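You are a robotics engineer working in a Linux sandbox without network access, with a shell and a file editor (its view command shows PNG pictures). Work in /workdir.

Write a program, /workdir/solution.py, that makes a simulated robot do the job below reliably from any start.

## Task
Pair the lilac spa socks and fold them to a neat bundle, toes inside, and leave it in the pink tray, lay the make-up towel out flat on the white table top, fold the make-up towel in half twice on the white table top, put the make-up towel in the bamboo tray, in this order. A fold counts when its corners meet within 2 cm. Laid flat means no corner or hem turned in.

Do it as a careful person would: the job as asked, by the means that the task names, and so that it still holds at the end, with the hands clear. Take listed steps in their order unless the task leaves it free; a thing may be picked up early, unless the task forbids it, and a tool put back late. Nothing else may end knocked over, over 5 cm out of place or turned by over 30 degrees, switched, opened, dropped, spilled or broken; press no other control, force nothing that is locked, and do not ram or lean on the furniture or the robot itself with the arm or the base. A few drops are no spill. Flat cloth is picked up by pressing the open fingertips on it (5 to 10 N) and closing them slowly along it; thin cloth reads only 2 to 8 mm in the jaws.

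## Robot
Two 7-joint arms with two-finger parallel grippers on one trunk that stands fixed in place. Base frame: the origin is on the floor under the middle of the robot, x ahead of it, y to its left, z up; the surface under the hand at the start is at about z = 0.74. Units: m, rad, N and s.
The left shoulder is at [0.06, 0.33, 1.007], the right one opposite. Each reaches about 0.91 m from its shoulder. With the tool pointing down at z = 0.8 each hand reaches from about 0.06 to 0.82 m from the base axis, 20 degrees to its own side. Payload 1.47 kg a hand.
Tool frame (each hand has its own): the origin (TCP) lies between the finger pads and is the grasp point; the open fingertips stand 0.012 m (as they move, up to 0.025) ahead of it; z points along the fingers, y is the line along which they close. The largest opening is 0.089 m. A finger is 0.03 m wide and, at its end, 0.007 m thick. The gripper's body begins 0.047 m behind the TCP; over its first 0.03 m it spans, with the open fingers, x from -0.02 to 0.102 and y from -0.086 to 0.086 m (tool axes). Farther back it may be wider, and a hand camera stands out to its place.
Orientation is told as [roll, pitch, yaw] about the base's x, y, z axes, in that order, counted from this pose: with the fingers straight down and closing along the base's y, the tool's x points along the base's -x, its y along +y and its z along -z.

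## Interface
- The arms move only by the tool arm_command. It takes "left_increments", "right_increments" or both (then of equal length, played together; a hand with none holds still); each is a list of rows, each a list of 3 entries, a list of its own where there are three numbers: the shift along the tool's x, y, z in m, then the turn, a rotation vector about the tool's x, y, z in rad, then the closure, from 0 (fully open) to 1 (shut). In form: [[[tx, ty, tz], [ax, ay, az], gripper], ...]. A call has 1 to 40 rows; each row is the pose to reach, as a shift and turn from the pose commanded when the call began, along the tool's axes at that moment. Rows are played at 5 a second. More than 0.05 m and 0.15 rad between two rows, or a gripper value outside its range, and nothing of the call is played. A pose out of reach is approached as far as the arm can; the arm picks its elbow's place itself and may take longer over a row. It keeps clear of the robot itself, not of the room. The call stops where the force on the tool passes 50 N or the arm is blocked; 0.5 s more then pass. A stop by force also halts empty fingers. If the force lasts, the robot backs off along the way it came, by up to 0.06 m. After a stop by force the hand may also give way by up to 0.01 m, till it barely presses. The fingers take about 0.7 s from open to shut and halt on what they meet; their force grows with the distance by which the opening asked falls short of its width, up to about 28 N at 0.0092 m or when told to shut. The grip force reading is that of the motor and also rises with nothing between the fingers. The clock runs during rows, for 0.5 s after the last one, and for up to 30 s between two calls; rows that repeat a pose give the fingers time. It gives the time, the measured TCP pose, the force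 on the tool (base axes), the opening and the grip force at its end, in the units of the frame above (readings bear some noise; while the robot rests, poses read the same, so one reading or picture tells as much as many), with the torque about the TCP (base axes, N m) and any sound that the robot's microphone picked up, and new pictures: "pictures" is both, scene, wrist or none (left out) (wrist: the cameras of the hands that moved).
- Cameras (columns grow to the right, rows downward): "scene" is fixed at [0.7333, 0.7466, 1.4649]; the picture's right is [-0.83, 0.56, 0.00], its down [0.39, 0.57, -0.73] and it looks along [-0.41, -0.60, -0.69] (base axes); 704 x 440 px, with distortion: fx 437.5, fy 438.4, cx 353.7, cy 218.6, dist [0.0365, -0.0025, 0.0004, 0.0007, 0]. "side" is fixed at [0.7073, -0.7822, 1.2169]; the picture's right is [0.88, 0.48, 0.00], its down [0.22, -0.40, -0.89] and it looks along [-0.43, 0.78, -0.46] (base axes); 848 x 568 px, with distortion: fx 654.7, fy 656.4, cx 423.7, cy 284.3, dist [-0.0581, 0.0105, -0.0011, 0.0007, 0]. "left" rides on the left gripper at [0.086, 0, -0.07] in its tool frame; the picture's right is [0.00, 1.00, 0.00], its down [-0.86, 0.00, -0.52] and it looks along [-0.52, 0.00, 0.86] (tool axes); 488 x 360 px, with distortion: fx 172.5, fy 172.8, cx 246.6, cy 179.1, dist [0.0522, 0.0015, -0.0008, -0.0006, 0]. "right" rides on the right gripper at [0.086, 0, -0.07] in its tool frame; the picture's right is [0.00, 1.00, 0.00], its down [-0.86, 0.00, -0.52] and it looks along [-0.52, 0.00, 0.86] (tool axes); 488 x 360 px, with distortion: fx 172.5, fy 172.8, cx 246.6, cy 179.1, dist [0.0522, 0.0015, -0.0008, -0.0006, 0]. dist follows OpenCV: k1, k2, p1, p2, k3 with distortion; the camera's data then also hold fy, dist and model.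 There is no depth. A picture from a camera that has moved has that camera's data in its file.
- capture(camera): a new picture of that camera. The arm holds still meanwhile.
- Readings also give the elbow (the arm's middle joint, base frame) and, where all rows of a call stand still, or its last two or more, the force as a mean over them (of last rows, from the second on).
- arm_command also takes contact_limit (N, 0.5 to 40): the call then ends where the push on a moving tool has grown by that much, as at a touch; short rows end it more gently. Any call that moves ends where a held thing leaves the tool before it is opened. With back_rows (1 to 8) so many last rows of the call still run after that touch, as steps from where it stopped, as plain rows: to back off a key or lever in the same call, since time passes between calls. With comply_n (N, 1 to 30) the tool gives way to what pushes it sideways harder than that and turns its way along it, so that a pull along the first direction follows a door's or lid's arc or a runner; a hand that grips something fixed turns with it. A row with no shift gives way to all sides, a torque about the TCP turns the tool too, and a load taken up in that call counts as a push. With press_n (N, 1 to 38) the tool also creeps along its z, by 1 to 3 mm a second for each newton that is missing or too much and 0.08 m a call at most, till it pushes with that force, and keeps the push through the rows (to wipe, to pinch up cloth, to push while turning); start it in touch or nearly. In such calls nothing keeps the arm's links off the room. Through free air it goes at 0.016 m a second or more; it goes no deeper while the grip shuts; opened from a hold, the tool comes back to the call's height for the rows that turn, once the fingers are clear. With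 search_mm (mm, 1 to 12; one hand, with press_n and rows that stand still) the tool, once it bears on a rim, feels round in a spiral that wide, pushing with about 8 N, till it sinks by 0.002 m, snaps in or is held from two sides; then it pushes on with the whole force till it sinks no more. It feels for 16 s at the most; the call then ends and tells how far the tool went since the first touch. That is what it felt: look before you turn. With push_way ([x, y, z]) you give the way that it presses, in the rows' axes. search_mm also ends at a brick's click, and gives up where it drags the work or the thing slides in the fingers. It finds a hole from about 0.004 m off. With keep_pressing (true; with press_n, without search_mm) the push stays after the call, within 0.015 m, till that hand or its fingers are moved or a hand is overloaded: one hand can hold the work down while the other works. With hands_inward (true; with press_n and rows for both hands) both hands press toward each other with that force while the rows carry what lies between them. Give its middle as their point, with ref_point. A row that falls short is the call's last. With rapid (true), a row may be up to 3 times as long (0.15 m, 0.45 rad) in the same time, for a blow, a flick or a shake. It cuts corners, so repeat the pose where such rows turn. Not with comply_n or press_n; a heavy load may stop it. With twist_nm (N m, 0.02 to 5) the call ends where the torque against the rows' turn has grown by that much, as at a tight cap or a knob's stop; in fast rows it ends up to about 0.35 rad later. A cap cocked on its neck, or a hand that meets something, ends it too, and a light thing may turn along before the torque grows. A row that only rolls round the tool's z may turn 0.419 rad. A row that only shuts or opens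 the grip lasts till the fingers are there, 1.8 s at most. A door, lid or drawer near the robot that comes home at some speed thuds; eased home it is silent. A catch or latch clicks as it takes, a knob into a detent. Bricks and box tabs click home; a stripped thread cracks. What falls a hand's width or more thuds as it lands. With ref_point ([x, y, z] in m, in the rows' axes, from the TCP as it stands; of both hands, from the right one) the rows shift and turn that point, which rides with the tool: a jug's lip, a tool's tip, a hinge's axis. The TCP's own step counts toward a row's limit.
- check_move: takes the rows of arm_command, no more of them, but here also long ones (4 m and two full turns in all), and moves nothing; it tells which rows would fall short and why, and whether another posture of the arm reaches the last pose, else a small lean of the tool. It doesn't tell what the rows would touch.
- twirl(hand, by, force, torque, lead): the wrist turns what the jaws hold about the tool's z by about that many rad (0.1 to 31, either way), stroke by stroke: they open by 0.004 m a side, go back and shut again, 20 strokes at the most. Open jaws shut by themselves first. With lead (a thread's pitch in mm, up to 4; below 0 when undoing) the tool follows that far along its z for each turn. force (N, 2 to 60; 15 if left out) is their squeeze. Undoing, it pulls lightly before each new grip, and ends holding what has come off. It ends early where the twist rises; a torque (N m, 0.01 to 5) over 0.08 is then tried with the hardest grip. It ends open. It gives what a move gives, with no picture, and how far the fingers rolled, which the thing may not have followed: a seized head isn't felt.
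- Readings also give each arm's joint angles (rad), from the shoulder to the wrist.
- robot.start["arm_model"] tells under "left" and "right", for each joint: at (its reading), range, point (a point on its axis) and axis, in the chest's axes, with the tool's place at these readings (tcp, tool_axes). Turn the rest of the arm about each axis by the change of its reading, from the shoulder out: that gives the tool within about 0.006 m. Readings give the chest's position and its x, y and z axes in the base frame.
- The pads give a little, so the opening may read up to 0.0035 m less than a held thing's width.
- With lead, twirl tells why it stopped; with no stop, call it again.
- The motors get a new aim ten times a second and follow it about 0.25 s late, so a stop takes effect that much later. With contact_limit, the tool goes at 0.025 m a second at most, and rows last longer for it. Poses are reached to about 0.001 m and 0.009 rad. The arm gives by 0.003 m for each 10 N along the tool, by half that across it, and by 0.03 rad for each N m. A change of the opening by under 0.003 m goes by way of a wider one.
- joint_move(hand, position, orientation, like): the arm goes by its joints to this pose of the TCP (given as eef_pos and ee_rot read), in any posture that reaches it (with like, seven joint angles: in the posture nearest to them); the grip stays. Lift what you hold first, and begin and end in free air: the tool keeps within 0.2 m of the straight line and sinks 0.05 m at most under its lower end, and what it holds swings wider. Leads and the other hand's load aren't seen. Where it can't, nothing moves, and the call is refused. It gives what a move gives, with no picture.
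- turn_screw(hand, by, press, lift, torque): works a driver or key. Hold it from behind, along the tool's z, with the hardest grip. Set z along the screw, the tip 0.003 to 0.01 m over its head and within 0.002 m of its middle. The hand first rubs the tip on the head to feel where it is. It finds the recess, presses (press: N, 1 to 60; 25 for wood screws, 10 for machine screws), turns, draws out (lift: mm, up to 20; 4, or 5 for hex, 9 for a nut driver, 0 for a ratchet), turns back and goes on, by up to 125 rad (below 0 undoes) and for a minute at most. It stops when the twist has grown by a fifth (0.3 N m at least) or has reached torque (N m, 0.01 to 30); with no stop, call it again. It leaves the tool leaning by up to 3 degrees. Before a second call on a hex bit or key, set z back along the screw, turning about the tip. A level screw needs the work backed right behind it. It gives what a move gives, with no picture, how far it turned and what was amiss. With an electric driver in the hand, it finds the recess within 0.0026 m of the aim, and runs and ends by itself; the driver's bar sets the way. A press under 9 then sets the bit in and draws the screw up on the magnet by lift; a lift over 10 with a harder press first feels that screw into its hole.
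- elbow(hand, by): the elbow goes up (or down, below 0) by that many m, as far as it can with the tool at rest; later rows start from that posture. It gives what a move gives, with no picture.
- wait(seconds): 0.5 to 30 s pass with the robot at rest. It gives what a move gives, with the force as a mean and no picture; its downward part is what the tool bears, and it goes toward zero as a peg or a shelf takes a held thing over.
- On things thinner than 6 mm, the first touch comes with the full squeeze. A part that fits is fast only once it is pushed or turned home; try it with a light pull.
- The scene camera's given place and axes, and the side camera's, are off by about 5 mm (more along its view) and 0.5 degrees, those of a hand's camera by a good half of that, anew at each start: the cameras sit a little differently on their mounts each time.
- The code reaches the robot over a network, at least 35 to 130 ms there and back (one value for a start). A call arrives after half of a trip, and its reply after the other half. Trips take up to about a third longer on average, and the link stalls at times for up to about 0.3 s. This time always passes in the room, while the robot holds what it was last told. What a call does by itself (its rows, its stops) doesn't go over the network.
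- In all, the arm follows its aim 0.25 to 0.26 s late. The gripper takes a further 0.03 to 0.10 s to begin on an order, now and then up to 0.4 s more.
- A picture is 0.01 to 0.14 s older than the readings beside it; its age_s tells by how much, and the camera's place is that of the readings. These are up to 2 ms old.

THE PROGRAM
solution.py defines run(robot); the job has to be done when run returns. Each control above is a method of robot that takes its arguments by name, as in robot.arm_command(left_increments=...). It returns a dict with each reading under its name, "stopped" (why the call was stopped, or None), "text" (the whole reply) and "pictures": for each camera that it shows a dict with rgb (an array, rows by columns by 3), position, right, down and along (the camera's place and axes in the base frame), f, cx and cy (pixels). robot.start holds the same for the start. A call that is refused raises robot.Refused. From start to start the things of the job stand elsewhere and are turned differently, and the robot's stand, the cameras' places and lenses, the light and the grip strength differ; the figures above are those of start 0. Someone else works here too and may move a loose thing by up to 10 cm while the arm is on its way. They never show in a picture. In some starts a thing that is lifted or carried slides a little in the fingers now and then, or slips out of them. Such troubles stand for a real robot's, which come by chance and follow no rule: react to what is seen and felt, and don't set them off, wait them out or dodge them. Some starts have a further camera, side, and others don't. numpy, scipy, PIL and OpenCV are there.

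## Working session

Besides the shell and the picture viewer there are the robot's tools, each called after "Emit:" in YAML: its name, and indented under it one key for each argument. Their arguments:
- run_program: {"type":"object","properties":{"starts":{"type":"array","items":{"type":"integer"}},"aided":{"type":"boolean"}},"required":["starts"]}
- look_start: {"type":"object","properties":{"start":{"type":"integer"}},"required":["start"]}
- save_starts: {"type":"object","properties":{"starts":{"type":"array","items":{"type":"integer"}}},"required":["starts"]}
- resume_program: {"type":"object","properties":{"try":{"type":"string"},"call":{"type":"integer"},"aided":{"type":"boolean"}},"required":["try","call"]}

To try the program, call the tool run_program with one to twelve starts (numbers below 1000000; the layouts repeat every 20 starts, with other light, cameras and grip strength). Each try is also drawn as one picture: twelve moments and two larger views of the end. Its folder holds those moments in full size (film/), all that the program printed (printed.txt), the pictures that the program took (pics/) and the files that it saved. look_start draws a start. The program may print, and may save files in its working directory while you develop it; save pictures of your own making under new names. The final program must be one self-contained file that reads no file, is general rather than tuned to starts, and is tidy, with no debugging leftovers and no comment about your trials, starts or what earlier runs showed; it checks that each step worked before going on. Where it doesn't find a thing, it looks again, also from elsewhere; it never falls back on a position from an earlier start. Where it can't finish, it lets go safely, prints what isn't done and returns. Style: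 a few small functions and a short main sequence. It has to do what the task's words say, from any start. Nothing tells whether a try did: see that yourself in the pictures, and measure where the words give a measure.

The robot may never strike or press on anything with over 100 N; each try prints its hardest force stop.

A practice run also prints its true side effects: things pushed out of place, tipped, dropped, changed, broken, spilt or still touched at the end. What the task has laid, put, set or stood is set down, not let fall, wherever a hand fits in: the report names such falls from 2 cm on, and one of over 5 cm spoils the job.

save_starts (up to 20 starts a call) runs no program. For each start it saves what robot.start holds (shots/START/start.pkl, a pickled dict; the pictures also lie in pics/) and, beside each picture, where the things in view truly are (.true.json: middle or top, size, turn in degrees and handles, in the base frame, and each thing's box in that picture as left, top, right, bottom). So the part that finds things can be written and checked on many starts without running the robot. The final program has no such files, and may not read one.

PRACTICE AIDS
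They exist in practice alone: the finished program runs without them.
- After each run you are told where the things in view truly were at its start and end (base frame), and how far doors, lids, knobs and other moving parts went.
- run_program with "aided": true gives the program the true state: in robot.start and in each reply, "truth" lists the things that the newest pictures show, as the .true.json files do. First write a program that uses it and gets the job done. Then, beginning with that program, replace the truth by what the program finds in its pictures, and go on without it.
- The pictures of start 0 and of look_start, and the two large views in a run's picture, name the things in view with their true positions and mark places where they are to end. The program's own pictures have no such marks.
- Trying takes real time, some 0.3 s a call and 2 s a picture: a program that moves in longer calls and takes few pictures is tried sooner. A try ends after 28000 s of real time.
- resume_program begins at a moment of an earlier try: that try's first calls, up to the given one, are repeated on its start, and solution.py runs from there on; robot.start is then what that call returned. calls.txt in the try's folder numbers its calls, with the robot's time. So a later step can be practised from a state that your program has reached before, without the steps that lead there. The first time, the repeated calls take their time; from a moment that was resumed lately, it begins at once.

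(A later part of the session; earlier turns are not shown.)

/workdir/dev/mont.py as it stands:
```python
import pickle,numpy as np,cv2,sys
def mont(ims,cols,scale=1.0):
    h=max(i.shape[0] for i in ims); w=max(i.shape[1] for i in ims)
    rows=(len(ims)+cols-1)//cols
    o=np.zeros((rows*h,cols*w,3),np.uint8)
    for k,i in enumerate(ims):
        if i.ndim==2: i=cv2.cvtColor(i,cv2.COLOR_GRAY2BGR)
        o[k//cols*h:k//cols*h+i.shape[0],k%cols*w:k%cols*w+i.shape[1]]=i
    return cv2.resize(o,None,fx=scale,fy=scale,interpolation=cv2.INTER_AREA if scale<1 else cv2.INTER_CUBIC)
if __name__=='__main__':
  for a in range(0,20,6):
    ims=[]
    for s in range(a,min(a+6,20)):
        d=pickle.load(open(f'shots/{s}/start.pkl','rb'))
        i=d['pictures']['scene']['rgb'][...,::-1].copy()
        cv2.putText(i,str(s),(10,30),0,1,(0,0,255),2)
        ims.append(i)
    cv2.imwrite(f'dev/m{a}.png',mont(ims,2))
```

```bash
cd /workdir && cat src/c_see.py src/e_arms.py
```

```text
# ---------------------------------------------------------------- seeing

CELL = 0.002
ORIGIN = np.array([0.10, -0.80])
GRID = ORIGIN + CELL * np.dstack(np.mgrid[:470, :850])
# Hue (degrees), its tolerance and the least strength, in log(R/G) and log(B/G) against the white table.
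COLOURS = {"sock": (66, 24, 0.14), "towel": (173, 15, 0.2), "pink": (6, 22, 0.12), "bamboo": (-62, 25, 0.32),
           "wood": (-62, 25, 0.17), "any": (0, 181, 0.16)}


def project(pic, points):
    """Pixel columns and rows of base-frame points; far outside the picture for what is behind it."""
    v = points - pic["position"]
    depth = np.maximum(v @ pic["along"], 1e-3)
    x, y = v @ pic["right"] / depth, v @ pic["down"] / depth
    k1, k2, p1, p2, k3 = pic.get("dist", np.zeros(5))
    r2 = np.minimum(x * x + y * y, 4.0)
    gain = 1 + r2 * (k1 + r2 * (k2 + r2 * k3))
    u = pic["f"] * (x * gain + 2 * p1 * x * y + p2 * (r2 + 2 * x * x)) + pic["cx"]
    w = pic.get("fy", pic["f"]) * (y * gain + p1 * (r2 + 2 * y * y) + 2 * p2 * x * y) + pic["cy"]
    return np.float32(np.where(r2 < 4.0, u, -99)), np.float32(w)


def gripper_pixels(rgb):
    """What the hand's own body and black fingers hide in its camera's picture."""
    rgb = cv2.GaussianBlur(rgb, (0, 0), 1.2).astype(int)
    rows = rgb.shape[0]
    black = (rgb.max(2) < 70) & (np.ptp(rgb, axis=2) < 8 + 0.15 * rgb.max(2))
    black[:int(0.52 * rows)] = False
    black[int(0.885 * rows):] = True
    labels, _ = ndimage.label(ndimage.binary_opening(black, iterations=2))
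    return ndimage.binary_dilation(labels == labels[-4, rgb.shape[1] // 2], iterations=4)


class View:
    """A hand camera's picture, read off at a two-dimensional array of places."""

    def __init__(self, pic, places):
        rgb = cv2.GaussianBlur(pic["rgb"].astype("f4"), (0, 0), 0.6)
        clear = ~gripper_pixels(pic["rgb"])
        chroma = np.log((rgb[..., [0, 2]] + 4) / (rgb[..., [1]] + 4))
        white = clear & (rgb.min(2) > 60) & (rgb.max(2) < 250) & (np.abs(chroma - [0.06, -0.06]).max(2) < 0.14)
        chroma -= np.median(chroma[white], 0) if white.sum() > 200 else [0.06, -0.06]
        layers = np.dstack([chroma, rgb.mean(2), clear]).astype("f4")
        red, blue, self.light, clear = cv2.split(cv2.remap(layers, *project(pic, places), cv2.INTER_LINEAR))
        self.seen = clear > 0.99
        self.hue, self.strength = np.degrees(np.arctan2(blue, red)), np.hypot(red, blue)

    def shows(self, colour):
        hue, tolerance, strength = COLOURS[colour]
        return self.seen & (np.abs((self.hue - hue + 180) % 360 - 180) < tolerance) & (self.strength > strength)


class Table:
    """Pictures laid onto level planes over the table, as maps of square cells."""

    def __init__(self, pics, heights=(0.004,)):
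        self.views = [View(pic, np.dstack([GRID, np.full(GRID.shape[:2], TABLE + height)]))
                      for pic in pics for height in heights]
        self.seen = np.any([view.seen for view in self.views], 0)

    def mask(self, colour):
        """Where all views that show the place agree on that colour."""
        agreed = np.all([view.shows(colour) | ~view.seen for view in self.views], 0)
        return ndimage.binary_opening(agreed & self.seen, np.ones((2, 2)))

    def cloth(self, colour, tray=False):
        """The parts of the table, short of the wall, or of a tray that cloth of this colour covers."""
        parts = blobs(self.mask(colour) & ((GRID[..., 0] < 0.9) | tray), 0.002)
        return ndimage.binary_fill_holes(np.any(parts, 0)) if parts else np.zeros_like(self.seen)

    def taken(self, but):
        """Where the table isn't bare, apart from the cloth that is about to be moved."""
        dark = np.any([view.seen & (view.light < 0.45 * np.median(view.light[view.seen])) for view in self.views], 0)
        things = (self.mask("any") & (clearance(but) > 0.006)) | (dark & (clearance(but) > 0.03))
        return ndimage.binary_opening(things, iterations=3) | ~self.seen

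    def line_contrast(self, points, normals):
        """How strongly a thin shadow, as under the edge of an upper layer, follows these points."""
        contrasts = []
        for view in self.views:
            shade = np.log(view.light + 1)
            ridges = np.maximum(cv2.GaussianBlur(shade, (0, 0), 2.5) - shade, 0)
            seen = sample(clearance(~view.seen), points) > 0.02
            across_line = [sample(ridges, points + offset * normals) for offset in np.arange(-0.012, 0.013, 0.002)]
            contrasts += [np.median(np.max(across_line, 0)[seen])] if seen.sum() > 10 else []
        return np.mean(contrasts) if contrasts else 0.0


def cells(points):
    """Map rows and columns of table points."""
    return (np.asarray(points)[..., :2] - ORIGIN) / CELL


def sample(image, points):
    """Values of a map at table points."""
    return ndimage.map_coordinates(image.astype("f4"), cells(np.atleast_2d(points)).T, order=1, mode="nearest")


def paint(*polygons):
    """A map that is true inside the polygons."""
    image = np.zeros(GRID.shape[:2], np.uint8)
    for polygon in polygons:
        cv2.fillPoly(image, [np.round(cells(polygon)[:, ::-1] * 16).astype(np.int32)], 1, shift=4)
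    return image > 0


def area(mask):
    return mask.sum() * CELL ** 2


def clearance(mask):
    """A map of the distance to the nearest true cell."""
    return cv2.distanceTransform((~mask).astype(np.uint8), cv2.DIST_L2, 5) * CELL


def blobs(mask, least):
    """Connected parts of a map with at least that area, the largest first."""
    count, labels, stats, _ = cv2.connectedComponentsWithStats(mask.astype(np.uint8))
    order = 1 + np.argsort(-stats[1:count, cv2.CC_STAT_AREA])
    return [labels == i for i in order if stats[i, cv2.CC_STAT_AREA] * CELL ** 2 >= least]


def outline(mask):
    """Evenly spaced table points round the largest part of a map."""
    contours, _ = cv2.findContours(mask.astype(np.uint8), cv2.RETR_EXTERNAL, cv2.CHAIN_APPROX_NONE)
    points = ORIGIN + CELL * max(contours, key=cv2.contourArea)[:, 0, ::-1]
    return rim_points(ndimage.gaussian_filter1d(points, 1.0, axis=0, mode="wrap"), CELL)


def covering(values, polygon, coarse):
    """For every coarse-th cell, the mean of a map under the polygon when its origin is laid there."""
    small = cv2.blur(values.astype("f4"), (coarse, coarse))[::coarse, ::coarse]
    corners = polygon[:, ::-1] / (coarse * CELL)
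    half = int(np.abs(corners).max()) + 2
    stamp = np.zeros((2 * half + 1, 2 * half + 1), "f4")
    cv2.fillPoly(stamp, [np.round((corners + half) * 16).astype(np.int32)], 1, shift=4)
    return cv2.filter2D(small, -1, stamp / stamp.sum(), borderType=cv2.BORDER_REPLICATE)


def free_spot(taken, polygon, wanted):
    """How well the polygon can keep clear of things near the wanted place (lower is better), and where."""
    points = GRID[::3, ::3]
    cost = covering(cv2.GaussianBlur(taken.astype("f4"), (0, 0), 8), polygon, 3)
    cost += (((points - wanted) * [1.5, 0.5]) ** 2).sum(2)
    return cost.min(), points[np.unravel_index(cost.argmin(), cost.shape)]


class Corner:
    """A corner of an outline: its point, the way into the cloth, its angle and how much of its point is missing."""

    def __init__(self, rim, index):
        sides = [rim.take(index + way_round * np.arange(6, 22), 0, mode="wrap") for way_round in (1, -1)]
        starts = [side.mean(0) for side in sides]
        ways = [unit(side[8:].mean(0) - side[:8].mean(0)) for side in sides]
        steps = np.linalg.lstsq(np.column_stack([ways[0], -ways[1]]), starts[1] - starts[0], rcond=None)[0]
        self.point, self.inward = rim[index], unit(ways[0] + ways[1])
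        self.angle = math.degrees(math.acos(np.clip(ways[0] @ ways[1], -1, 1)))
        self.missing = np.linalg.norm(rim - starts[0] - steps[0] * ways[0], axis=1).min()
        self.flaw = abs(self.angle - 90) / 15 + self.missing / 0.008


def corners(mask):
    """The corners that stand out of the largest part of a map."""
    rim = outline(mask)
    before, after = np.roll(rim, 15, 0) - rim, np.roll(rim, -15, 0) - rim
    cosine = (before * after).sum(1) / np.linalg.norm(before, axis=1) / np.linalg.norm(after, axis=1)
    peaks = np.nonzero((cosine == ndimage.maximum_filter1d(cosine, 25, mode="wrap")) & (cosine > -0.7))[0]
    found = [Corner(rim, index) for index in peaks]
    return [corner for corner in found if sample(mask, corner.point + 0.012 * corner.inward)[0] > 0.5]


class Patch:
    """The smallest rectangle round the largest part of a map; its long axis points to the given side."""

    def __init__(self, mask, side=Y):
        self.rim = outline(mask)
        centre, size, degrees = cv2.minAreaRect(self.rim.astype("f4"))
        self.centre, self.length, self.width = np.array(centre), max(size), min(size)
        self.axis = way(math.radians(degrees + 90 * (size[1] > size[0])))
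        self.axis *= 1 if self.axis @ side >= 0 else -1
        self.filled = area(mask) / (self.length * self.width)

    def farthest(self, outward):
        """The point of the outline that lies farthest that way."""
        return self.rim[np.argmax(self.rim @ outward)]

    def measures(self, length, width, less, more):
        """Whether the cloth fills a rectangle of that size, give or take so much."""
        excess = np.array([self.length - length, self.width - width])
        return self.filled > 0.86 and np.all(excess > -less) and np.all(excess < more)


def edge_of(mask, middle, outward, width=0.03):
    """Where the cloth ends on a strip that runs outward from a point within it."""
    offsets = GRID[mask] - middle
    along = (offsets @ outward)[np.abs(offsets @ across(outward)) < width / 2]
    if not len(along):
        raise Mishap("the cloth isn't where it was expected")
    return middle + (along.max() + CELL / 2) * outward


def limb_end(mask, outward):
    """The middle of the end of a strip that points about that way, and the way in which it truly points."""
    points = GRID[mask]
    back = (points @ outward).max() - points @ outward
    near, far = (points[np.abs(back - distance) < 0.012].mean(0) for distance in (0.04, 0.1))
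    return edge_of(mask, near, unit(near - far)), unit(near - far)


def find_tray(pic, colour, last=None):
    """Middle and long axis of the tray of that colour in a picture, or None. Those of the last sighting stand unless
    the picture shows them to be wrong."""
    table = Table([pic], (TRAY_RIM - 0.003, 0.012))
    mask = table.mask(colour)
    hidden = np.any([view.shows("sock") | view.shows("towel") | ~view.seen for view in table.views], 0)
    hidden = ndimage.binary_dilation(hidden, iterations=3) | (GRID[..., 0] < NEAR_EDGE) | (table.mask("wood") & ~mask)
    evidence = np.where(hidden, 0.0, 2.0 * mask - 1)
    length, width = TRAYS[colour]
    if last:
        bare = (evidence < 0) & paint(last[0] + turned(box(length - 0.02, width - 0.02), heading(last[1])))
        dbg("BARE", round(area(bare), 4))
        if area(bare) < 0.003:
            return last

    def best_at(angle, coarse):
        inside, around = (covering(evidence, turned(box(length + rim, width + rim), angle), coarse)
                          * (length + rim) * (width + rim) for rim in (0, 0.04))
        score = (2 * inside - around) / (length * width)
        index = np.unravel_index(score.argmax(), score.shape)
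        return score[index], angle, GRID[::coarse, ::coarse][index]

    def best_of(angles, coarse):
        return max((best_at(angle, coarse) for angle in angles), key=lambda fit: fit[0])

    rough = best_of(np.radians(np.arange(0, 180, 6)), 4)[1]
    score, angle, centre = best_of(rough + np.radians(np.arange(-4.5, 5, 1.5)), 2)
    dbg("TRAY", colour, round(float(score), 2), centre.round(3), round(math.degrees(angle)))
    found = score > 0.3 and gap(centre, last[0]) < 0.13 if last else score > 0.6
    return (centre, way(angle)) if found else last
# ---------------------------------------------------------------- moving

class Pose:
    """Where a hand is to be: the place of its shut fingertips, its yaw (counted on without wrapping), its lean and
    its opening. None keeps what it has."""

    def __init__(self, place=None, yaw=None, lean=None, opening=None):
        self.parts = place, yaw, lean, opening

    def after(self, before):
        """This pose as one vector, filled in from the one before."""
        kept = before[:3], before[3], before[4:6], before[6]
        return np.hstack([old if new is None else new for old, new in zip(kept, self.parts)])


def in_reach(hand, state):
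    """The state with a lean that keeps the wrist bent near the shoulder and the arm long enough far from it."""
    state = state.copy()
    out, lean = unit(state[:2] - SHOULDER[hand]), state[4:6]
    most = (0.1 + 2.5 * (state[2] - TABLE) + 1.5 * max(gap(state[:2], SHOULDER[hand]) - 0.45, 0)
            + 0.6 * abs(lean @ across(out)))
    lean -= max(lean @ out - most, 0) * out
    while lean @ out < 1.1:
        along = hand_axes(0.0, lean)[:, 2]
        wrist = state[:3] - 0.275 * along - 0.076 * unit([*out, 0] - (out @ along[:2]) * along)
        if gap(wrist, [*SHOULDER[hand], SHOULDER_Z]) < 0.637:
            break
        lean += 0.02 * out
    return state


def overreach(hand, point):
    """By how much a table point is too far away for upright fingers."""
    return max(gap(point, SHOULDER[hand]) - 0.69, 0.0)


def middle_yaw(hand, point):
    """The yaw at which the wrist is in the middle of its range over a point."""
    return heading(point[:2] - SHOULDER[hand]) + SIGN[hand] * math.pi


class Arms:
    """The robot's controls in base-frame terms."""

    def __init__(self, robot):
        self.robot, self.reply, self.doubted = robot, robot.start, False
        self.opening = {hand: self.width(hand) * (self.width(hand) > 0.02) for hand in HANDS}
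        self.yaw = {hand: middle_yaw(hand, self.place(hand)) + SIGN[hand] * self.joints(hand)[6] for hand in HANDS}

    def axes(self, hand):
        return Rotation.from_euler("xyz", self.reply[hand + "_ee_rot"]).as_matrix() @ DOWN

    def place(self, hand):
        return self.reply[hand + "_eef_pos"] + FINGERTIP * self.axes(hand)[:, 2]

    def joints(self, hand):
        return self.reply[hand + "_joint angles"]

    def width(self, hand):
        return self.reply[hand + "_width"]

    def holds(self, hand):
        return self.opening[hand] < 0.002 and self.width(hand) > 0.001

    def state(self, hand):
        axes = self.axes(hand)
        lean = unit(axes[:2, 2]) * math.acos(np.clip(-axes[2, 2], -1, 1))
        level = hand_axes(0.0, -lean) @ DOWN @ axes
        self.yaw[hand] += wrap(heading(-level[:2, 0]) - self.yaw[hand])
        return np.hstack([self.place(hand), self.yaw[hand], lean, self.opening[hand]])

    def row(self, hand, state):
        now, then = self.axes(hand), hand_axes(state[3], state[4:6])
        shift = state[:3] - FINGERTIP * then[:, 2] - self.reply[hand + "_eef_pos"]
        return [(now.T @ shift).tolist(), Rotation.from_matrix(now.T @ then).as_rotvec().tolist(),
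                float(np.clip(1 - state[6] / OPEN, 0, 1))]

    def tracks(self, paths, speed):
        """Row by row states along the hands' paths, which are passed in step."""
        tracks = {hand: [self.state(hand)] for hand in paths}
        for poses in zip(*paths.values()):
            ends = {hand: (tracks[hand][-1], in_reach(hand, pose.after(tracks[hand][-1])))
                    for hand, pose in zip(paths, poses)}
            count = max(max(gap(a[:3], b[:3]) / (speed / 5), (abs(b[3] - a[3]) + gap(a[4:6], b[4:6])) / 0.135, 1)
                        for a, b in ends.values())
            for hand, (a, b) in ends.items():
                tracks[hand] += list(np.linspace(a, b, math.ceil(count) + 1)[1:])
        return {hand: np.array(track[1:]) for hand, track in tracks.items()}

    def move(self, paths, speed=0.21, **options):
        """Follows a list of poses for each hand named, to their end or to the touch that was asked for."""
        tracks = self.tracks(paths, speed)
        while all(len(track) for track in tracks.values()):
            count = min(40, *(1 + np.sum(np.cumsum(np.abs(np.diff(track[:, 3:6], axis=0)).sum(1)) < 2.7)
                              for track in tracks.values()))
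            holding = [hand for hand, track in tracks.items() if self.holds(hand) and track[:count, 6].max() < 0.002]
            self.reply = self.robot.arm_command(**options, **{
                hand + "_increments": [self.row(hand, state) for state in track[:count]]
                for hand, track in tracks.items()})
            stop = self.reply["stopped"] or ("out of reach" if "out of reach" in self.reply["text"] else "")
            stop = stop if all(self.holds(hand) for hand in holding) else "the cloth slipped from the fingers"
            if "as was asked" in stop:
                return
            if stop and "left the tool" not in stop:
                self.opening = {hand: self.width(hand) * (self.width(hand) > 0.02) for hand in HANDS}
                raise Mishap(stop)
            count = int(re.search(r"row (\d+)", stop)[1]) if stop else count
            for hand, track in tracks.items():
                self.yaw[hand], self.opening[hand] = track[count - 1, [3, 6]]
            tracks = self.tracks({hand: [Pose(*np.split(state, [3, 4, 6])) for state in track[count:]]
                                  for hand, track in tracks.items()}, 0.24)

    def unwind(self, hand):
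        """Brings an empty arm whose elbow or wrist has swung round back to its usual posture."""
        joints = self.joints(hand)
        if abs(joints[2]) > 0.45 or abs(joints[4]) > 2.4 or joints[5] < 0:
            place = at((0.43, 0.25 * SIGN[hand]), 0.44)
            self.reply = self.robot.joint_move(hand=hand, position=place.tolist(), orientation=[0, 0, math.pi],
                                               like=[0.2, -0.3, 0, 1.8, 0, 1.6, 0.2])
            self.yaw[hand] = SIGN[hand] * math.pi

    def picture(self, camera):
        return self.robot.capture(camera=camera)["pictures"][camera]
```

```bash
cd /workdir && cat dev/ins.py dev/cp.py dev/tc.py dev/lg.py; python dev/ins.py 018 6 fresh 1 161 168 170 171 173 175 176 178 164 165 167 179
```

```text
# ins.py run cols which(fresh|stow|all) view(0 top,1 diag,2 low) starts...
import sys; sys.path.insert(0,'/workdir/dev')
from vis import *; from mont import mont; from runpics import *
def items(run,starts):
    for s in starts:
        L=[]; prev='fresh'; fold=''
        for n,c,l in events(run,s):
            if c=='left': L.append(l)
            elif c: side=l
            elif l.startswith('FOLD'): prev='fresh'; fold=l[5:].strip().replace('0.0','').replace(' ','')
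            elif l.startswith('SIDE'): prev=l.split()[1]
            elif l.startswith('INSPECT'):
                centre,pt,inw,low=eval(l[8:]); yield dict(s=s,n=n,prev=prev,fold=fold,centre=np.array(centre),pt=np.array(pt),inw=np.array(inw),low=low,pics=L[-3:] if low else L[-2:],side=side)
def fin(i,t):
    i=(255*(i/255.)**0.65).astype('u1'); i=cv2.addWeighted(i,2,cv2.GaussianBlur(i,(0,0),3),-1,0); cv2.putText(i,t,(5,15),0,0.5,(255,0,0),1); return i
def rect(p,o,inw,z,a,b,res):
    A,B=np.meshgrid(np.arange(*a,res),np.arange(*b,res),indexing='ij'); P=o+A[...,None]*inw+B[...,None]*np.array([-inw[1],inw[0]])
    u,v=project(p,np.dstack([P,np.full(A.shape,z)])); return cv2.remap(p['rgb'][...,::-1].copy(),u.astype('f4'),v.astype('f4'),cv2.INTER_CUBIC)
if __name__=='__main__':
    ims=[]; view=int(sys.argv[4])
    for d in items(sys.argv[1],sys.argv[5:]):
        if sys.argv[3]!='all' and (d['prev']=='fresh')!=(sys.argv[3]=='fresh') or view>=len(d['pics']): continue
        p=load(d['pics'][view]); t=f"{d['s']} #{d['n']} {d['fold'] if d['prev']=='fresh' else d['prev']}{'' if d['low'] else ' T'}"
        if view==0:
            i=rect(p,d['pt'],d['inw'],0.75+0.006*(not d['low']),(-0.04,0.19),(-0.035,0.265),0.001)[:230,:300]; cv2.line(i,(10,22),(30,22),(0,0,255),2)
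        else:
            u,v=project(p,np.array([*(d['pt']+0.02*d['inw']),0.75])); i=cv2.resize(cv2.getRectSubPix(np.ascontiguousarray(p['rgb'][...,::-1]),(150,105),(float(u),float(v)-15)),None,fx=2,fy=2,interpolation=cv2.INTER_CUBIC)
        ims.append(fin(i,t))
    print(len(ims)); cv2.imwrite('/workdir/dev/a.png',mont(ims,int(sys.argv[2])))
# cp.py run cols width crop(x0,x1,y0,y1 | -) start:cam:from:to ...  (negative from = last k pictures)
import sys,cv2; sys.path.insert(0,'/workdir/dev')
import numpy as np
from mont import mont; from runpics import *
run=sys.argv[1]; cols=int(sys.argv[2]); w=int(sys.argv[3]); crop=sys.argv[4]; ims=[]
for a in sys.argv[5:]:
    s,cam,lo,hi=(a.split(':')+[''])[:4]; lo=int(lo); ev=[e for e in events(run,s) if e[1] and (cam=='' or e[1] in cam.split(','))]
    ev=ev[lo:(int(hi) if hi else None)] if lo<0 else [e for e in ev if lo<=e[0]<=int(hi or lo)]
    for n,c,f in ev:
        i=cv2.imread(f)
        if crop!='-':
            x0,x1,y0,y1=map(int,crop.split(',')); i=i[y0:y1,x0:x1]
        i=(255*(i/255.)**0.75).astype('u1')
        k=w/i.shape[1]; i=cv2.resize(i,None,fx=k,fy=k,interpolation=cv2.INTER_AREA if k<1 else cv2.INTER_CUBIC)
        cv2.putText(i,f'{s} #{n}',(5,15),0,0.5,(0,0,255),1); ims.append(i)
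cv2.imwrite('/workdir/dev/a.png',mont(ims,cols))
# tc.py run start from to : towel truth at captures, hand places at moves
import sys,re
run,s,a,b=sys.argv[1],sys.argv[2],int(sys.argv[3]),int(sys.argv[4])
last=None
for l in open(f'/workdir/runs/{run}_start{s}/log.txt'):
    m=re.match(r'  #(\d+) ',l)
    if not m or not a<=int(m[1])<=b: continue
    if 'capture' in l:
        t=re.search(r"\('make', (.*?), None\)",l)
        if t and t[1]!=last: print(m[1],t[1]); last=t[1]
    else: print(m[1],re.findall(r'([LR]) p=(\[.*?\]).*?F=(\[.*?\]) w=([\d.]+)',l))
import sys,re
# lg.py log from to
a=int(sys.argv[2]) if len(sys.argv)>2 else 0; b=int(sys.argv[3]) if len(sys.argv)>3 else 9999
n=0
for l in open(sys.argv[1]):
    m=re.match(r'  #(\d+) ',l)
    if m: n=int(m.group(1))
    if not a<=n<=b or 'capture' in l: continue
    l=re.sub(r'(-?\d+\.\d{3})\d+',r'\1',l.strip()); l=re.sub(r' [rq]=\[[^\]]*\]' if len(sys.argv)<5 else r' r=\[[^\]]*\]','',l).replace(', ',',').replace('np.float64','').replace('array','').replace('approached as far as the arm can','')
    print(l[:260])
18
```

View /workdir/dev/a.png

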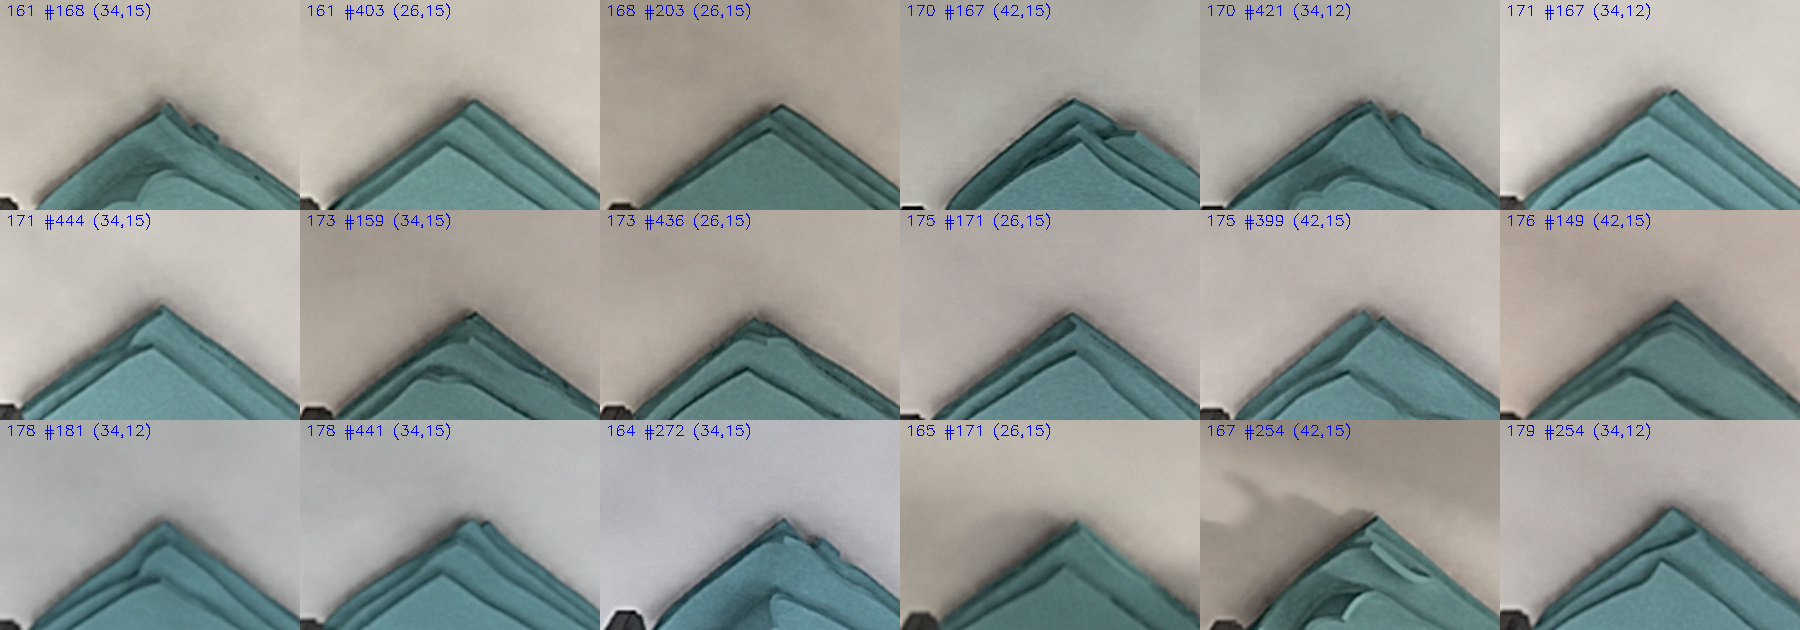

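```bash
cd /workdir && python dev/lg.py runs/018_start165/log.txt 135 172 | cut -c1-230; python dev/tc.py 018 165 135 172 | cut -c1-330
```

```text
UNMOVED right -0.000
#136 [270.4|5] arm 5  L p=[0.684,0.034,0.775] F=[1.3,1.1,-0.4] w=0.038 g=0.1 R p=[0.673,-0.143,0.775] F=[-0.5,-0.6,-0.2] w=0.037 g=0.0
#137 [271.8|5] arm 4 {'press_n': 6} L p=[0.683,0.034,0.769] F=[0.8,0.9,5.1] w=0.038 g=0.7 R p=[0.674,-0.142,0.769] F=[-1.6,-0.1,6.2] w=0.039 g=1.3
THICK 0.007 0.007 [-0. -0.]
THICK 0.006 0.007 [-0. -0.]
#138 [274.2|13] arm 9 {'press_n': 6} L p=[0.669,0.036,0.771] F=[1.5,-1.3,5.0] w=0.007 g=10.1 R p=[0.663,-0.141,0.770] F=[2.1,0.8,4.7] w=0.007 g=7.6
#139 [276.5|11] arm 2  L p=[0.668,0.037,0.780] F=[-0.7,-1.2,1.5] w=0.003 g=20.6 R p=[0.661,-0.143,0.777] F=[-0.1,1.1,0.8] w=0.006 g=4.6
#143 [279.9|18] arm 12  L p=[0.465,0.040,0.845] F=[0.1,0.7,-0.9] w=0.004 g=21.0 R p=[0.452,-0.130,0.846] F=[1.6,0.0,0.2] w=0.004 g=20.9
#147 [281.9|11] arm 5  L p=[0.417,0.042,0.780] F=[0.7,-0.7,0.4] w=0.004 g=21.2 R p=[0.399,-0.129,0.782] F=[0.4,1.5,0.8] w=0.004 g=20.7
#151 [288.7|32] arm 5  L p=[0.411,0.046,0.779] F=[0.9,-1.2,0.9] w=0.040 g=0.3 R p=[0.396,-0.128,0.779] F=[1.2,0.2,2.8] w=0.040 g=0.2
#155 [290.4|10] arm 4  L p=[0.368,0.045,0.779] F=[0.6,0.1,-0.4] w=0.040 g=0.1 R p=[0.352,-0.126,0.780] F=[0.3,-0.7,1.0] w=0.040 g=0.5
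#159 [292.4|8] arm 5  L p=[0.363,0.045,0.885] F=[-0.6,-0.2,-1.0] w=0.040 g=0.0 R p=[0.347,-0.127,0.886] F=[0.3,-0.4,-0.8] w=0.04 g=0.0
#160 [296.0|7] arm 15  L p=[0.422,0.139,1.180] F=[0.7,-0.6,0.7] w=0.088 g=0.0 R p=[0.423,-0.199,1.178] F=[-0.5,-0.3,-0.2] w=0.088 g=0.1
#161 [297.9|3] joi 0 {'hand': 'right','position': [0.43,-0.25,1.18],'orientation': [0,0,3.141],'like': [0.2,-0.3,0,1.8,0,1.6,0.2]} L p=[0.422,0.139,1.179] F=[-0.3,0.0,-0.5] w=0.088 g=0.0 R p=[0.429,-0.250,1.180] F=[-0.6,0.5,0.3] w
#162 [299.1|2] arm 3  L p=[0.421,0.139,1.178] F=[0.0,-0.3,-0.1] w=0.088 g=0.0 R p=[0.423,-0.200,1.179] F=[0.8,0.0,-0.3] w=0.088 g=0.1
LOOK 164 2 0.034 0.23 0.156 0.97 [(94,1),(90,5),(103,1),(92,4)]
#166 [304.9|6] arm 22  L p=[0.389,-0.112,0.905] F=[-0.6,0.1,0.4] w=0.088 g=0.0 R p=[0.380,-0.390,1.164] F=[0.3,0.1,-0.1] w=0.088 g=0.1
#168 [306.4|2] arm 4  L p=[0.333,-0.161,0.842] F=[0.7,-1.5,-0.1] w=0.088 g=0.0
#170 [308.9|3] arm 9  L p=[0.370,-0.178,0.809] F=[1.1,0.4,0.1] w=0.088 g=0.1
INSPECT [[0.435,-0.041],[0.352,-0.145],[0.998,-0.058],True]
#172 [310.4|2] arm 3  L p=[0.352,-0.143,0.944] F=[-0.2,0.4,1.1] w=0.088 g=0.0
SIDE B45/3/12 0
135 [0.539, -0.049, 0.746], [[0.38, -0.15, 0.748], [0.685, -0.157, 0.744], [0.69, 0.062, 0.754], [0.401, 0.074, 0.759]], 0.759
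136 [('L', '[0.6843, 0.0348, 0.7758]', '[1.3, 1.1, -0.4]', '0.038'), ('R', '[0.6736, -0.143, 0.7755]', '[-0.5, -0.6, -0.2]', '0.0379')]
137 [('L', '[0.6839, 0.0346, 0.7699]', '[0.8, 0.9, 5.1]', '0.038'), ('R', '[0.6747, -0.1429, 0.7691]', '[-1.6, -0.1, 6.2]', '0.039')]
138 [('L', '[0.6694, 0.0367, 0.7719]', '[1.5, -1.3, 5.0]', '0.0075'), ('R', '[0.6631, -0.1412, 0.7701]', '[2.1, 0.8, 4.7]', '0.0075')]
139 [('L', '[0.6683, 0.037, 0.7801]', '[-0.7, -1.2, 1.5]', '0.0039'), ('R', '[0.6614, -0.1431, 0.7776]', '[-0.1, 1.1, 0.8]', '0.0064')]
140 [0.536, -0.049, 0.747], [[0.384, -0.153, 0.748], [0.659, -0.16, 0.773], [0.668, 0.062, 0.765], [0.4, 0.074, 0.758]], 0.773
142 [0.536, -0.049, 0.747], [[0.384, -0.153, 0.748], [0.659, -0.16, 0.773], [0.668, 0.062, 0.765], [0.4, 0.074, 0.759]], 0.773
143 [('L', '[0.4653, 0.0404, 0.8459]', '[0.1, 0.7, -0.9]', '0.0041'), ('R', '[0.4529, -0.1305, 0.8469]', '[1.6, 0.0, 0.2]', '0.004')]
144 [0.475, -0.046, 0.763], [[0.384, -0.153, 0.748], [0.538, -0.158, 0.743], [0.543, 0.066, 0.744], [0.4, 0.073, 0.758]], 0.842
145 [0.475, -0.046, 0.763], [[0.384, -0.153, 0.748], [0.538, -0.158, 0.743], [0.543, 0.066, 0.744], [0.399, 0.074, 0.758]], 0.842
146 [0.475, -0.046, 0.763], [[0.384, -0.153, 0.748], [0.538, -0.158, 0.743], [0.543, 0.066, 0.744], [0.4, 0.074, 0.758]], 0.842
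147 [('L', '[0.4175, 0.0422, 0.7804]', '[0.7, -0.7, 0.4]', '0.0041'), ('R', '[0.3999, -0.1296, 0.7822]', '[0.4, 1.5, 0.8]', '0.004')]
148 [0.467, -0.046, 0.751], [[0.384, -0.152, 0.748], [0.538, -0.158, 0.743], [0.543, 0.065, 0.745], [0.402, 0.075, 0.747]], 0.777
151 [('L', '[0.4117, 0.0463, 0.7795]', '[0.9, -1.2, 0.9]', '0.0404'), ('R', '[0.3962, -0.1286, 0.7793]', '[1.2, 0.2, 2.8]', '0.0404')]
152 [0.473, -0.044, 0.751], [[0.392, -0.15, 0.749], [0.544, -0.157, 0.743], [0.549, 0.066, 0.745], [0.405, 0.076, 0.744]], 0.769
155 [('L', '[0.3682, 0.0457, 0.7796]', '[0.6, 0.1, -0.4]', '0.0404'), ('R', '[0.352, -0.1267, 0.7802]', '[0.3, -0.7, 1.0]', '0.0404')]
156 [0.431, -0.043, 0.751], [[0.347, -0.148, 0.749], [0.503, -0.156, 0.743], [0.508, 0.068, 0.745], [0.361, 0.075, 0.744]], 0.77
159 [('L', '[0.3635, 0.0456, 0.8858]', '[-0.6, -0.2, -1.0]', '0.0404'), ('R', '[0.3471, -0.1278, 0.8862]', '[0.3, -0.4, -0.8]', '0.04')]
160 [('L', '[0.4221, 0.1394, 1.1802]', '[0.7, -0.6, 0.7]', '0.0888'), ('R', '[0.4238, -0.1998, 1.1789]', '[-0.5, -0.3, -0.2]', '0.0889')]
161 [('L', '[0.4221, 0.1393, 1.1797]', '[-0.3, 0.0, -0.5]', '0.0888'), ('R', '[0.4298, -0.2501, 1.1801]', '[-0.6, 0.5, 0.3]', '0.0889')]
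162 [('L', '[0.4217, 0.1395, 1.1788]', '[0.0, -0.3, -0.1]', '0.0888'), ('R', '[0.4236, -0.2005, 1.1792]', '[0.8, 0.0, -0.3]', '0.0889')]
163 [0.431, -0.043, 0.751], [[0.347, -0.148, 0.748], [0.503, -0.156, 0.743], [0.508, 0.068, 0.746], [0.362, 0.077, 0.748]], 0.766
166 [('L', '[0.3891, -0.1122, 0.9058]', '[-0.6, 0.1, 0.4]', '0.0888'), ('R', '[0.3808, -0.3902, 1.1643]', '[0.3, 0.1, -0.1]', '0.0889')]
168 [('L', '[0.3336, -0.1614, 0.8424]', '[0.7, -1.5, -0.1]', '0.0888')]
170 [('L', '[0.3703, -0.1789, 0.8099]', '[1.1, 0.4, 0.1]', '0.0888')]
172 [('L', '[0.3526, -0.143, 0.9445]', '[-0.2, 0.4, 1.1]', '0.0888')]
```

```bash
cd /workdir && python dev/cp.py 018 4 480 84,404,120,360 165:right:139:158 175:right:139:158 171:right:135:156
```

```text
(no output)
```

View /workdir/dev/a.png

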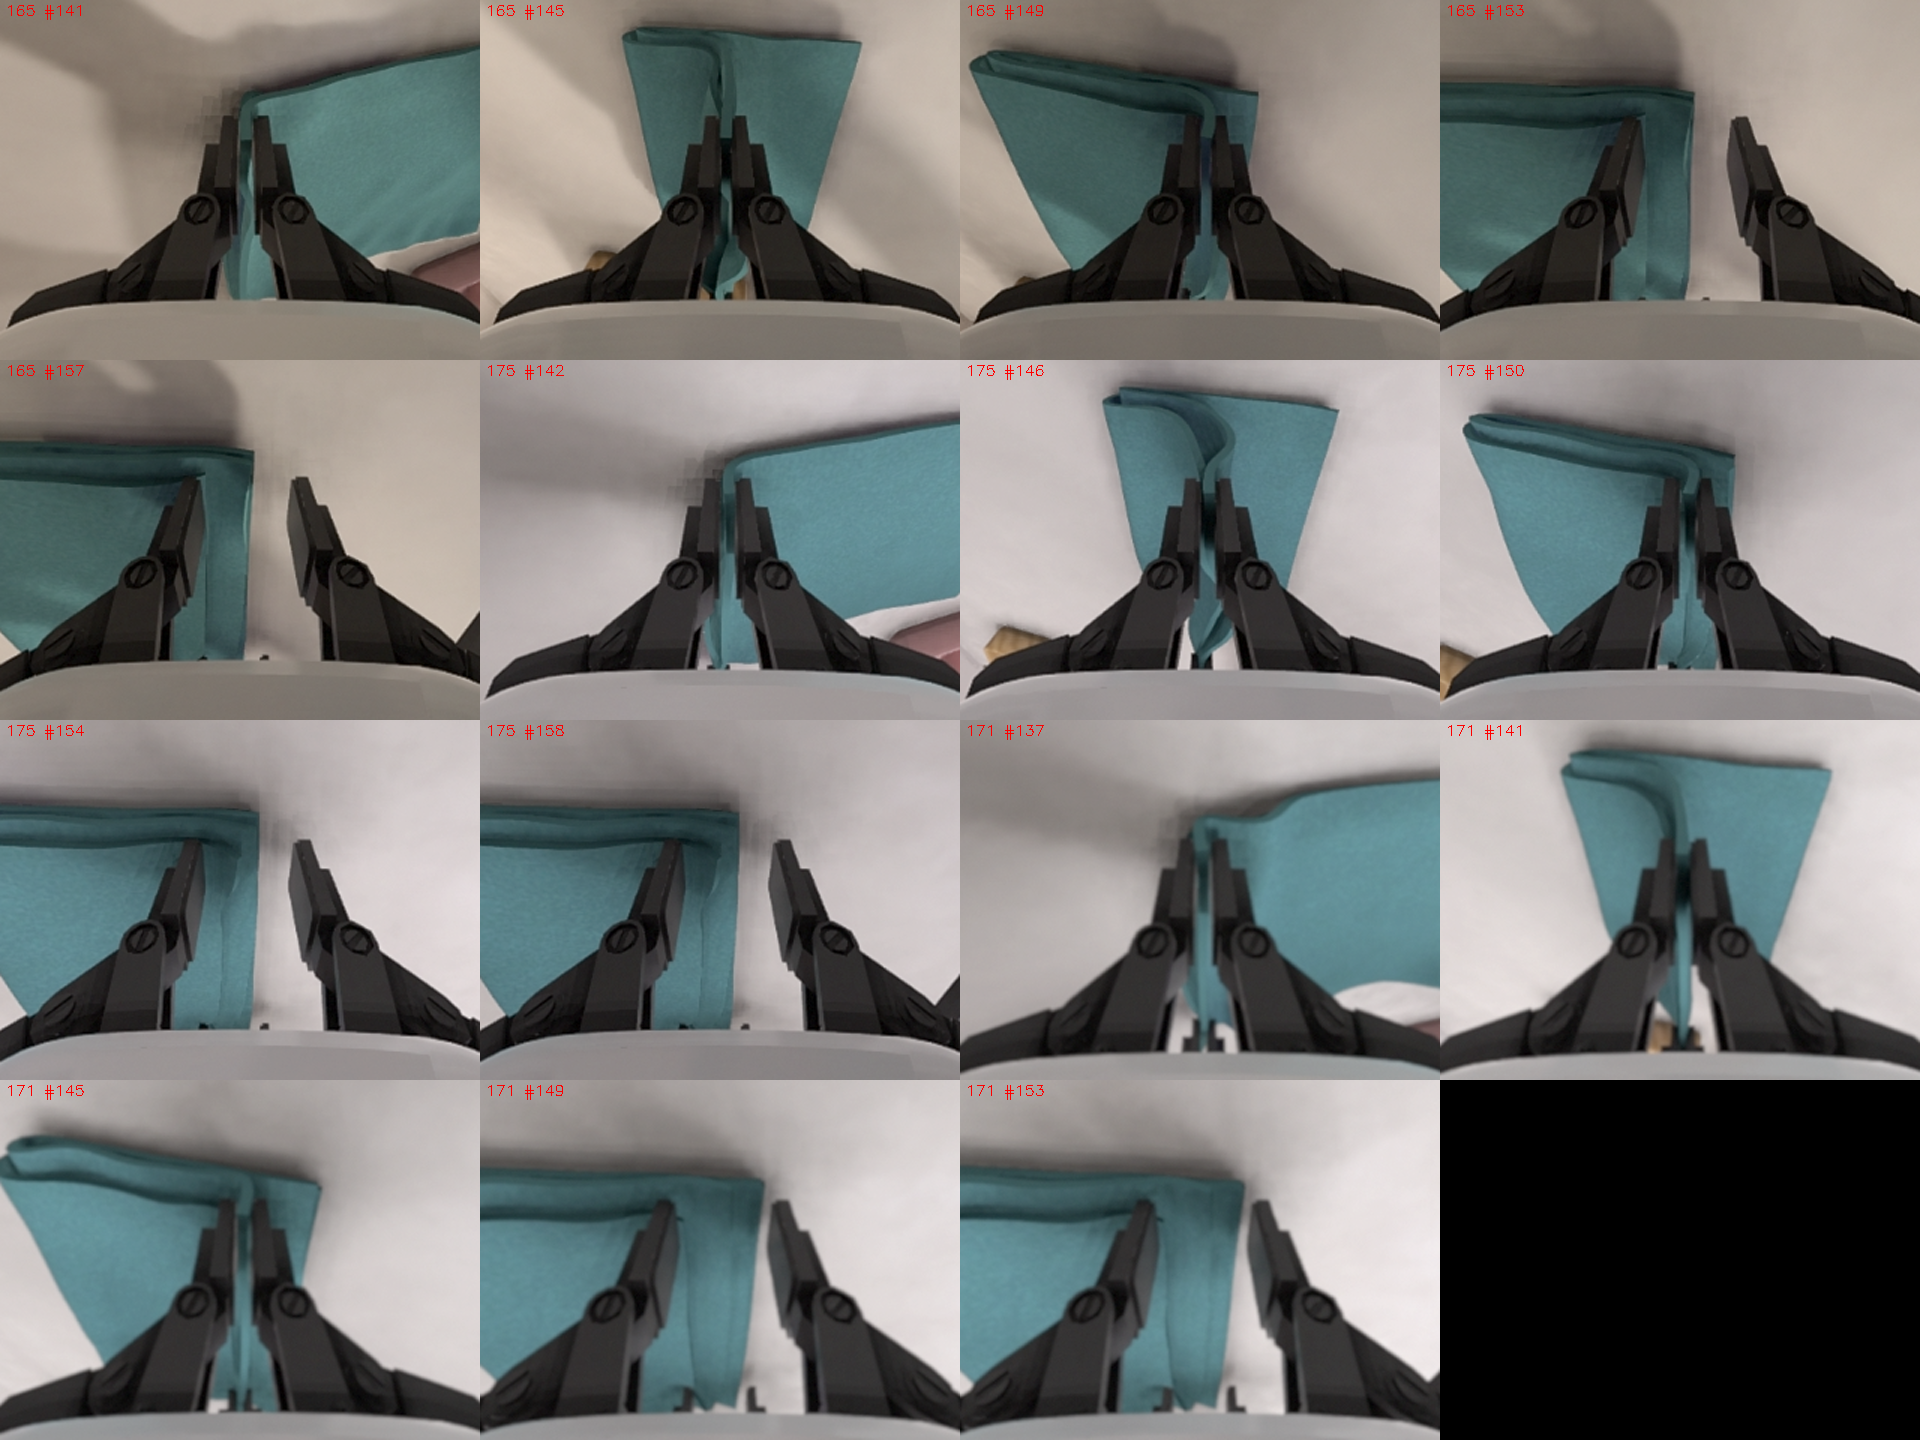

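```bash
cd /workdir && python dev/ins.py 018 6 all 0 161 168 170 171 173 175
```

```text
27
```

View /workdir/dev/a.png

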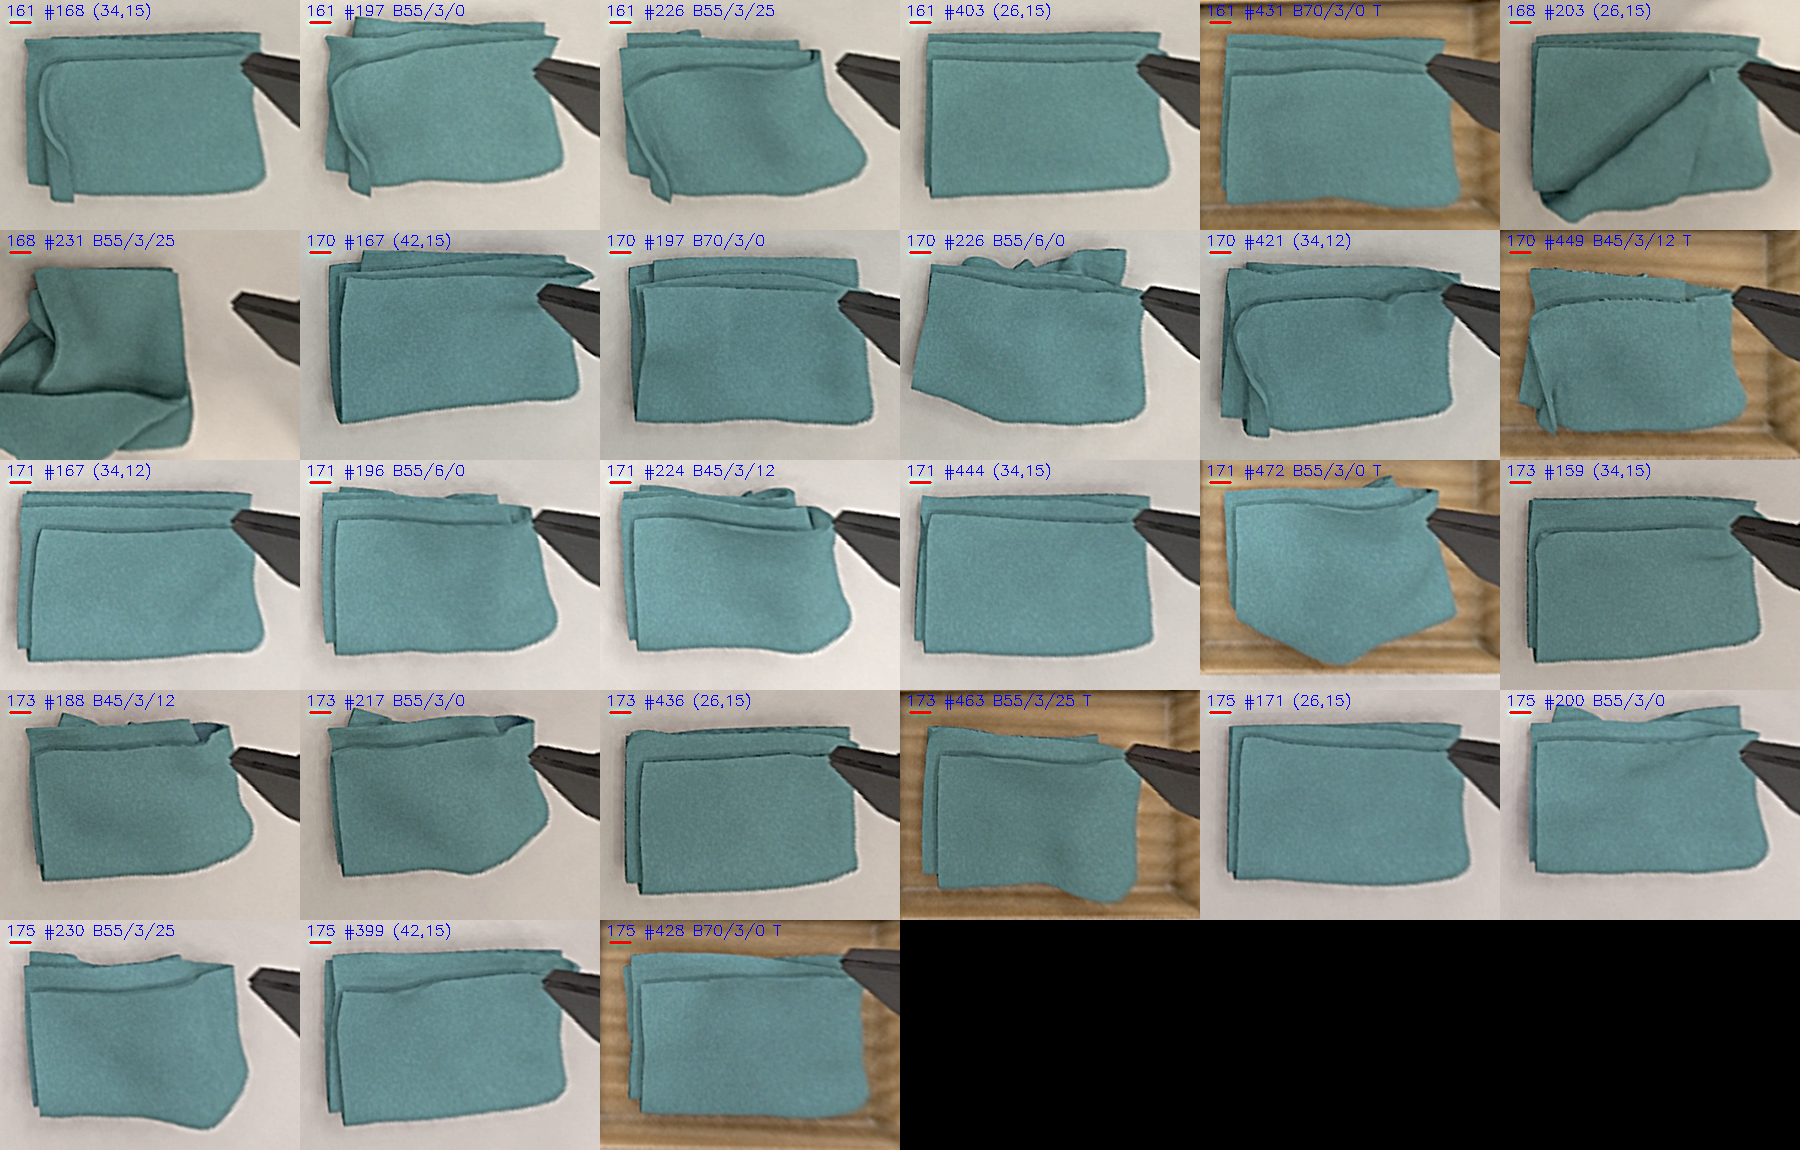

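```bash
cd /workdir && python dev/ins.py 018 6 all 0 176 178 164 165 167 179
```

```text
19
```

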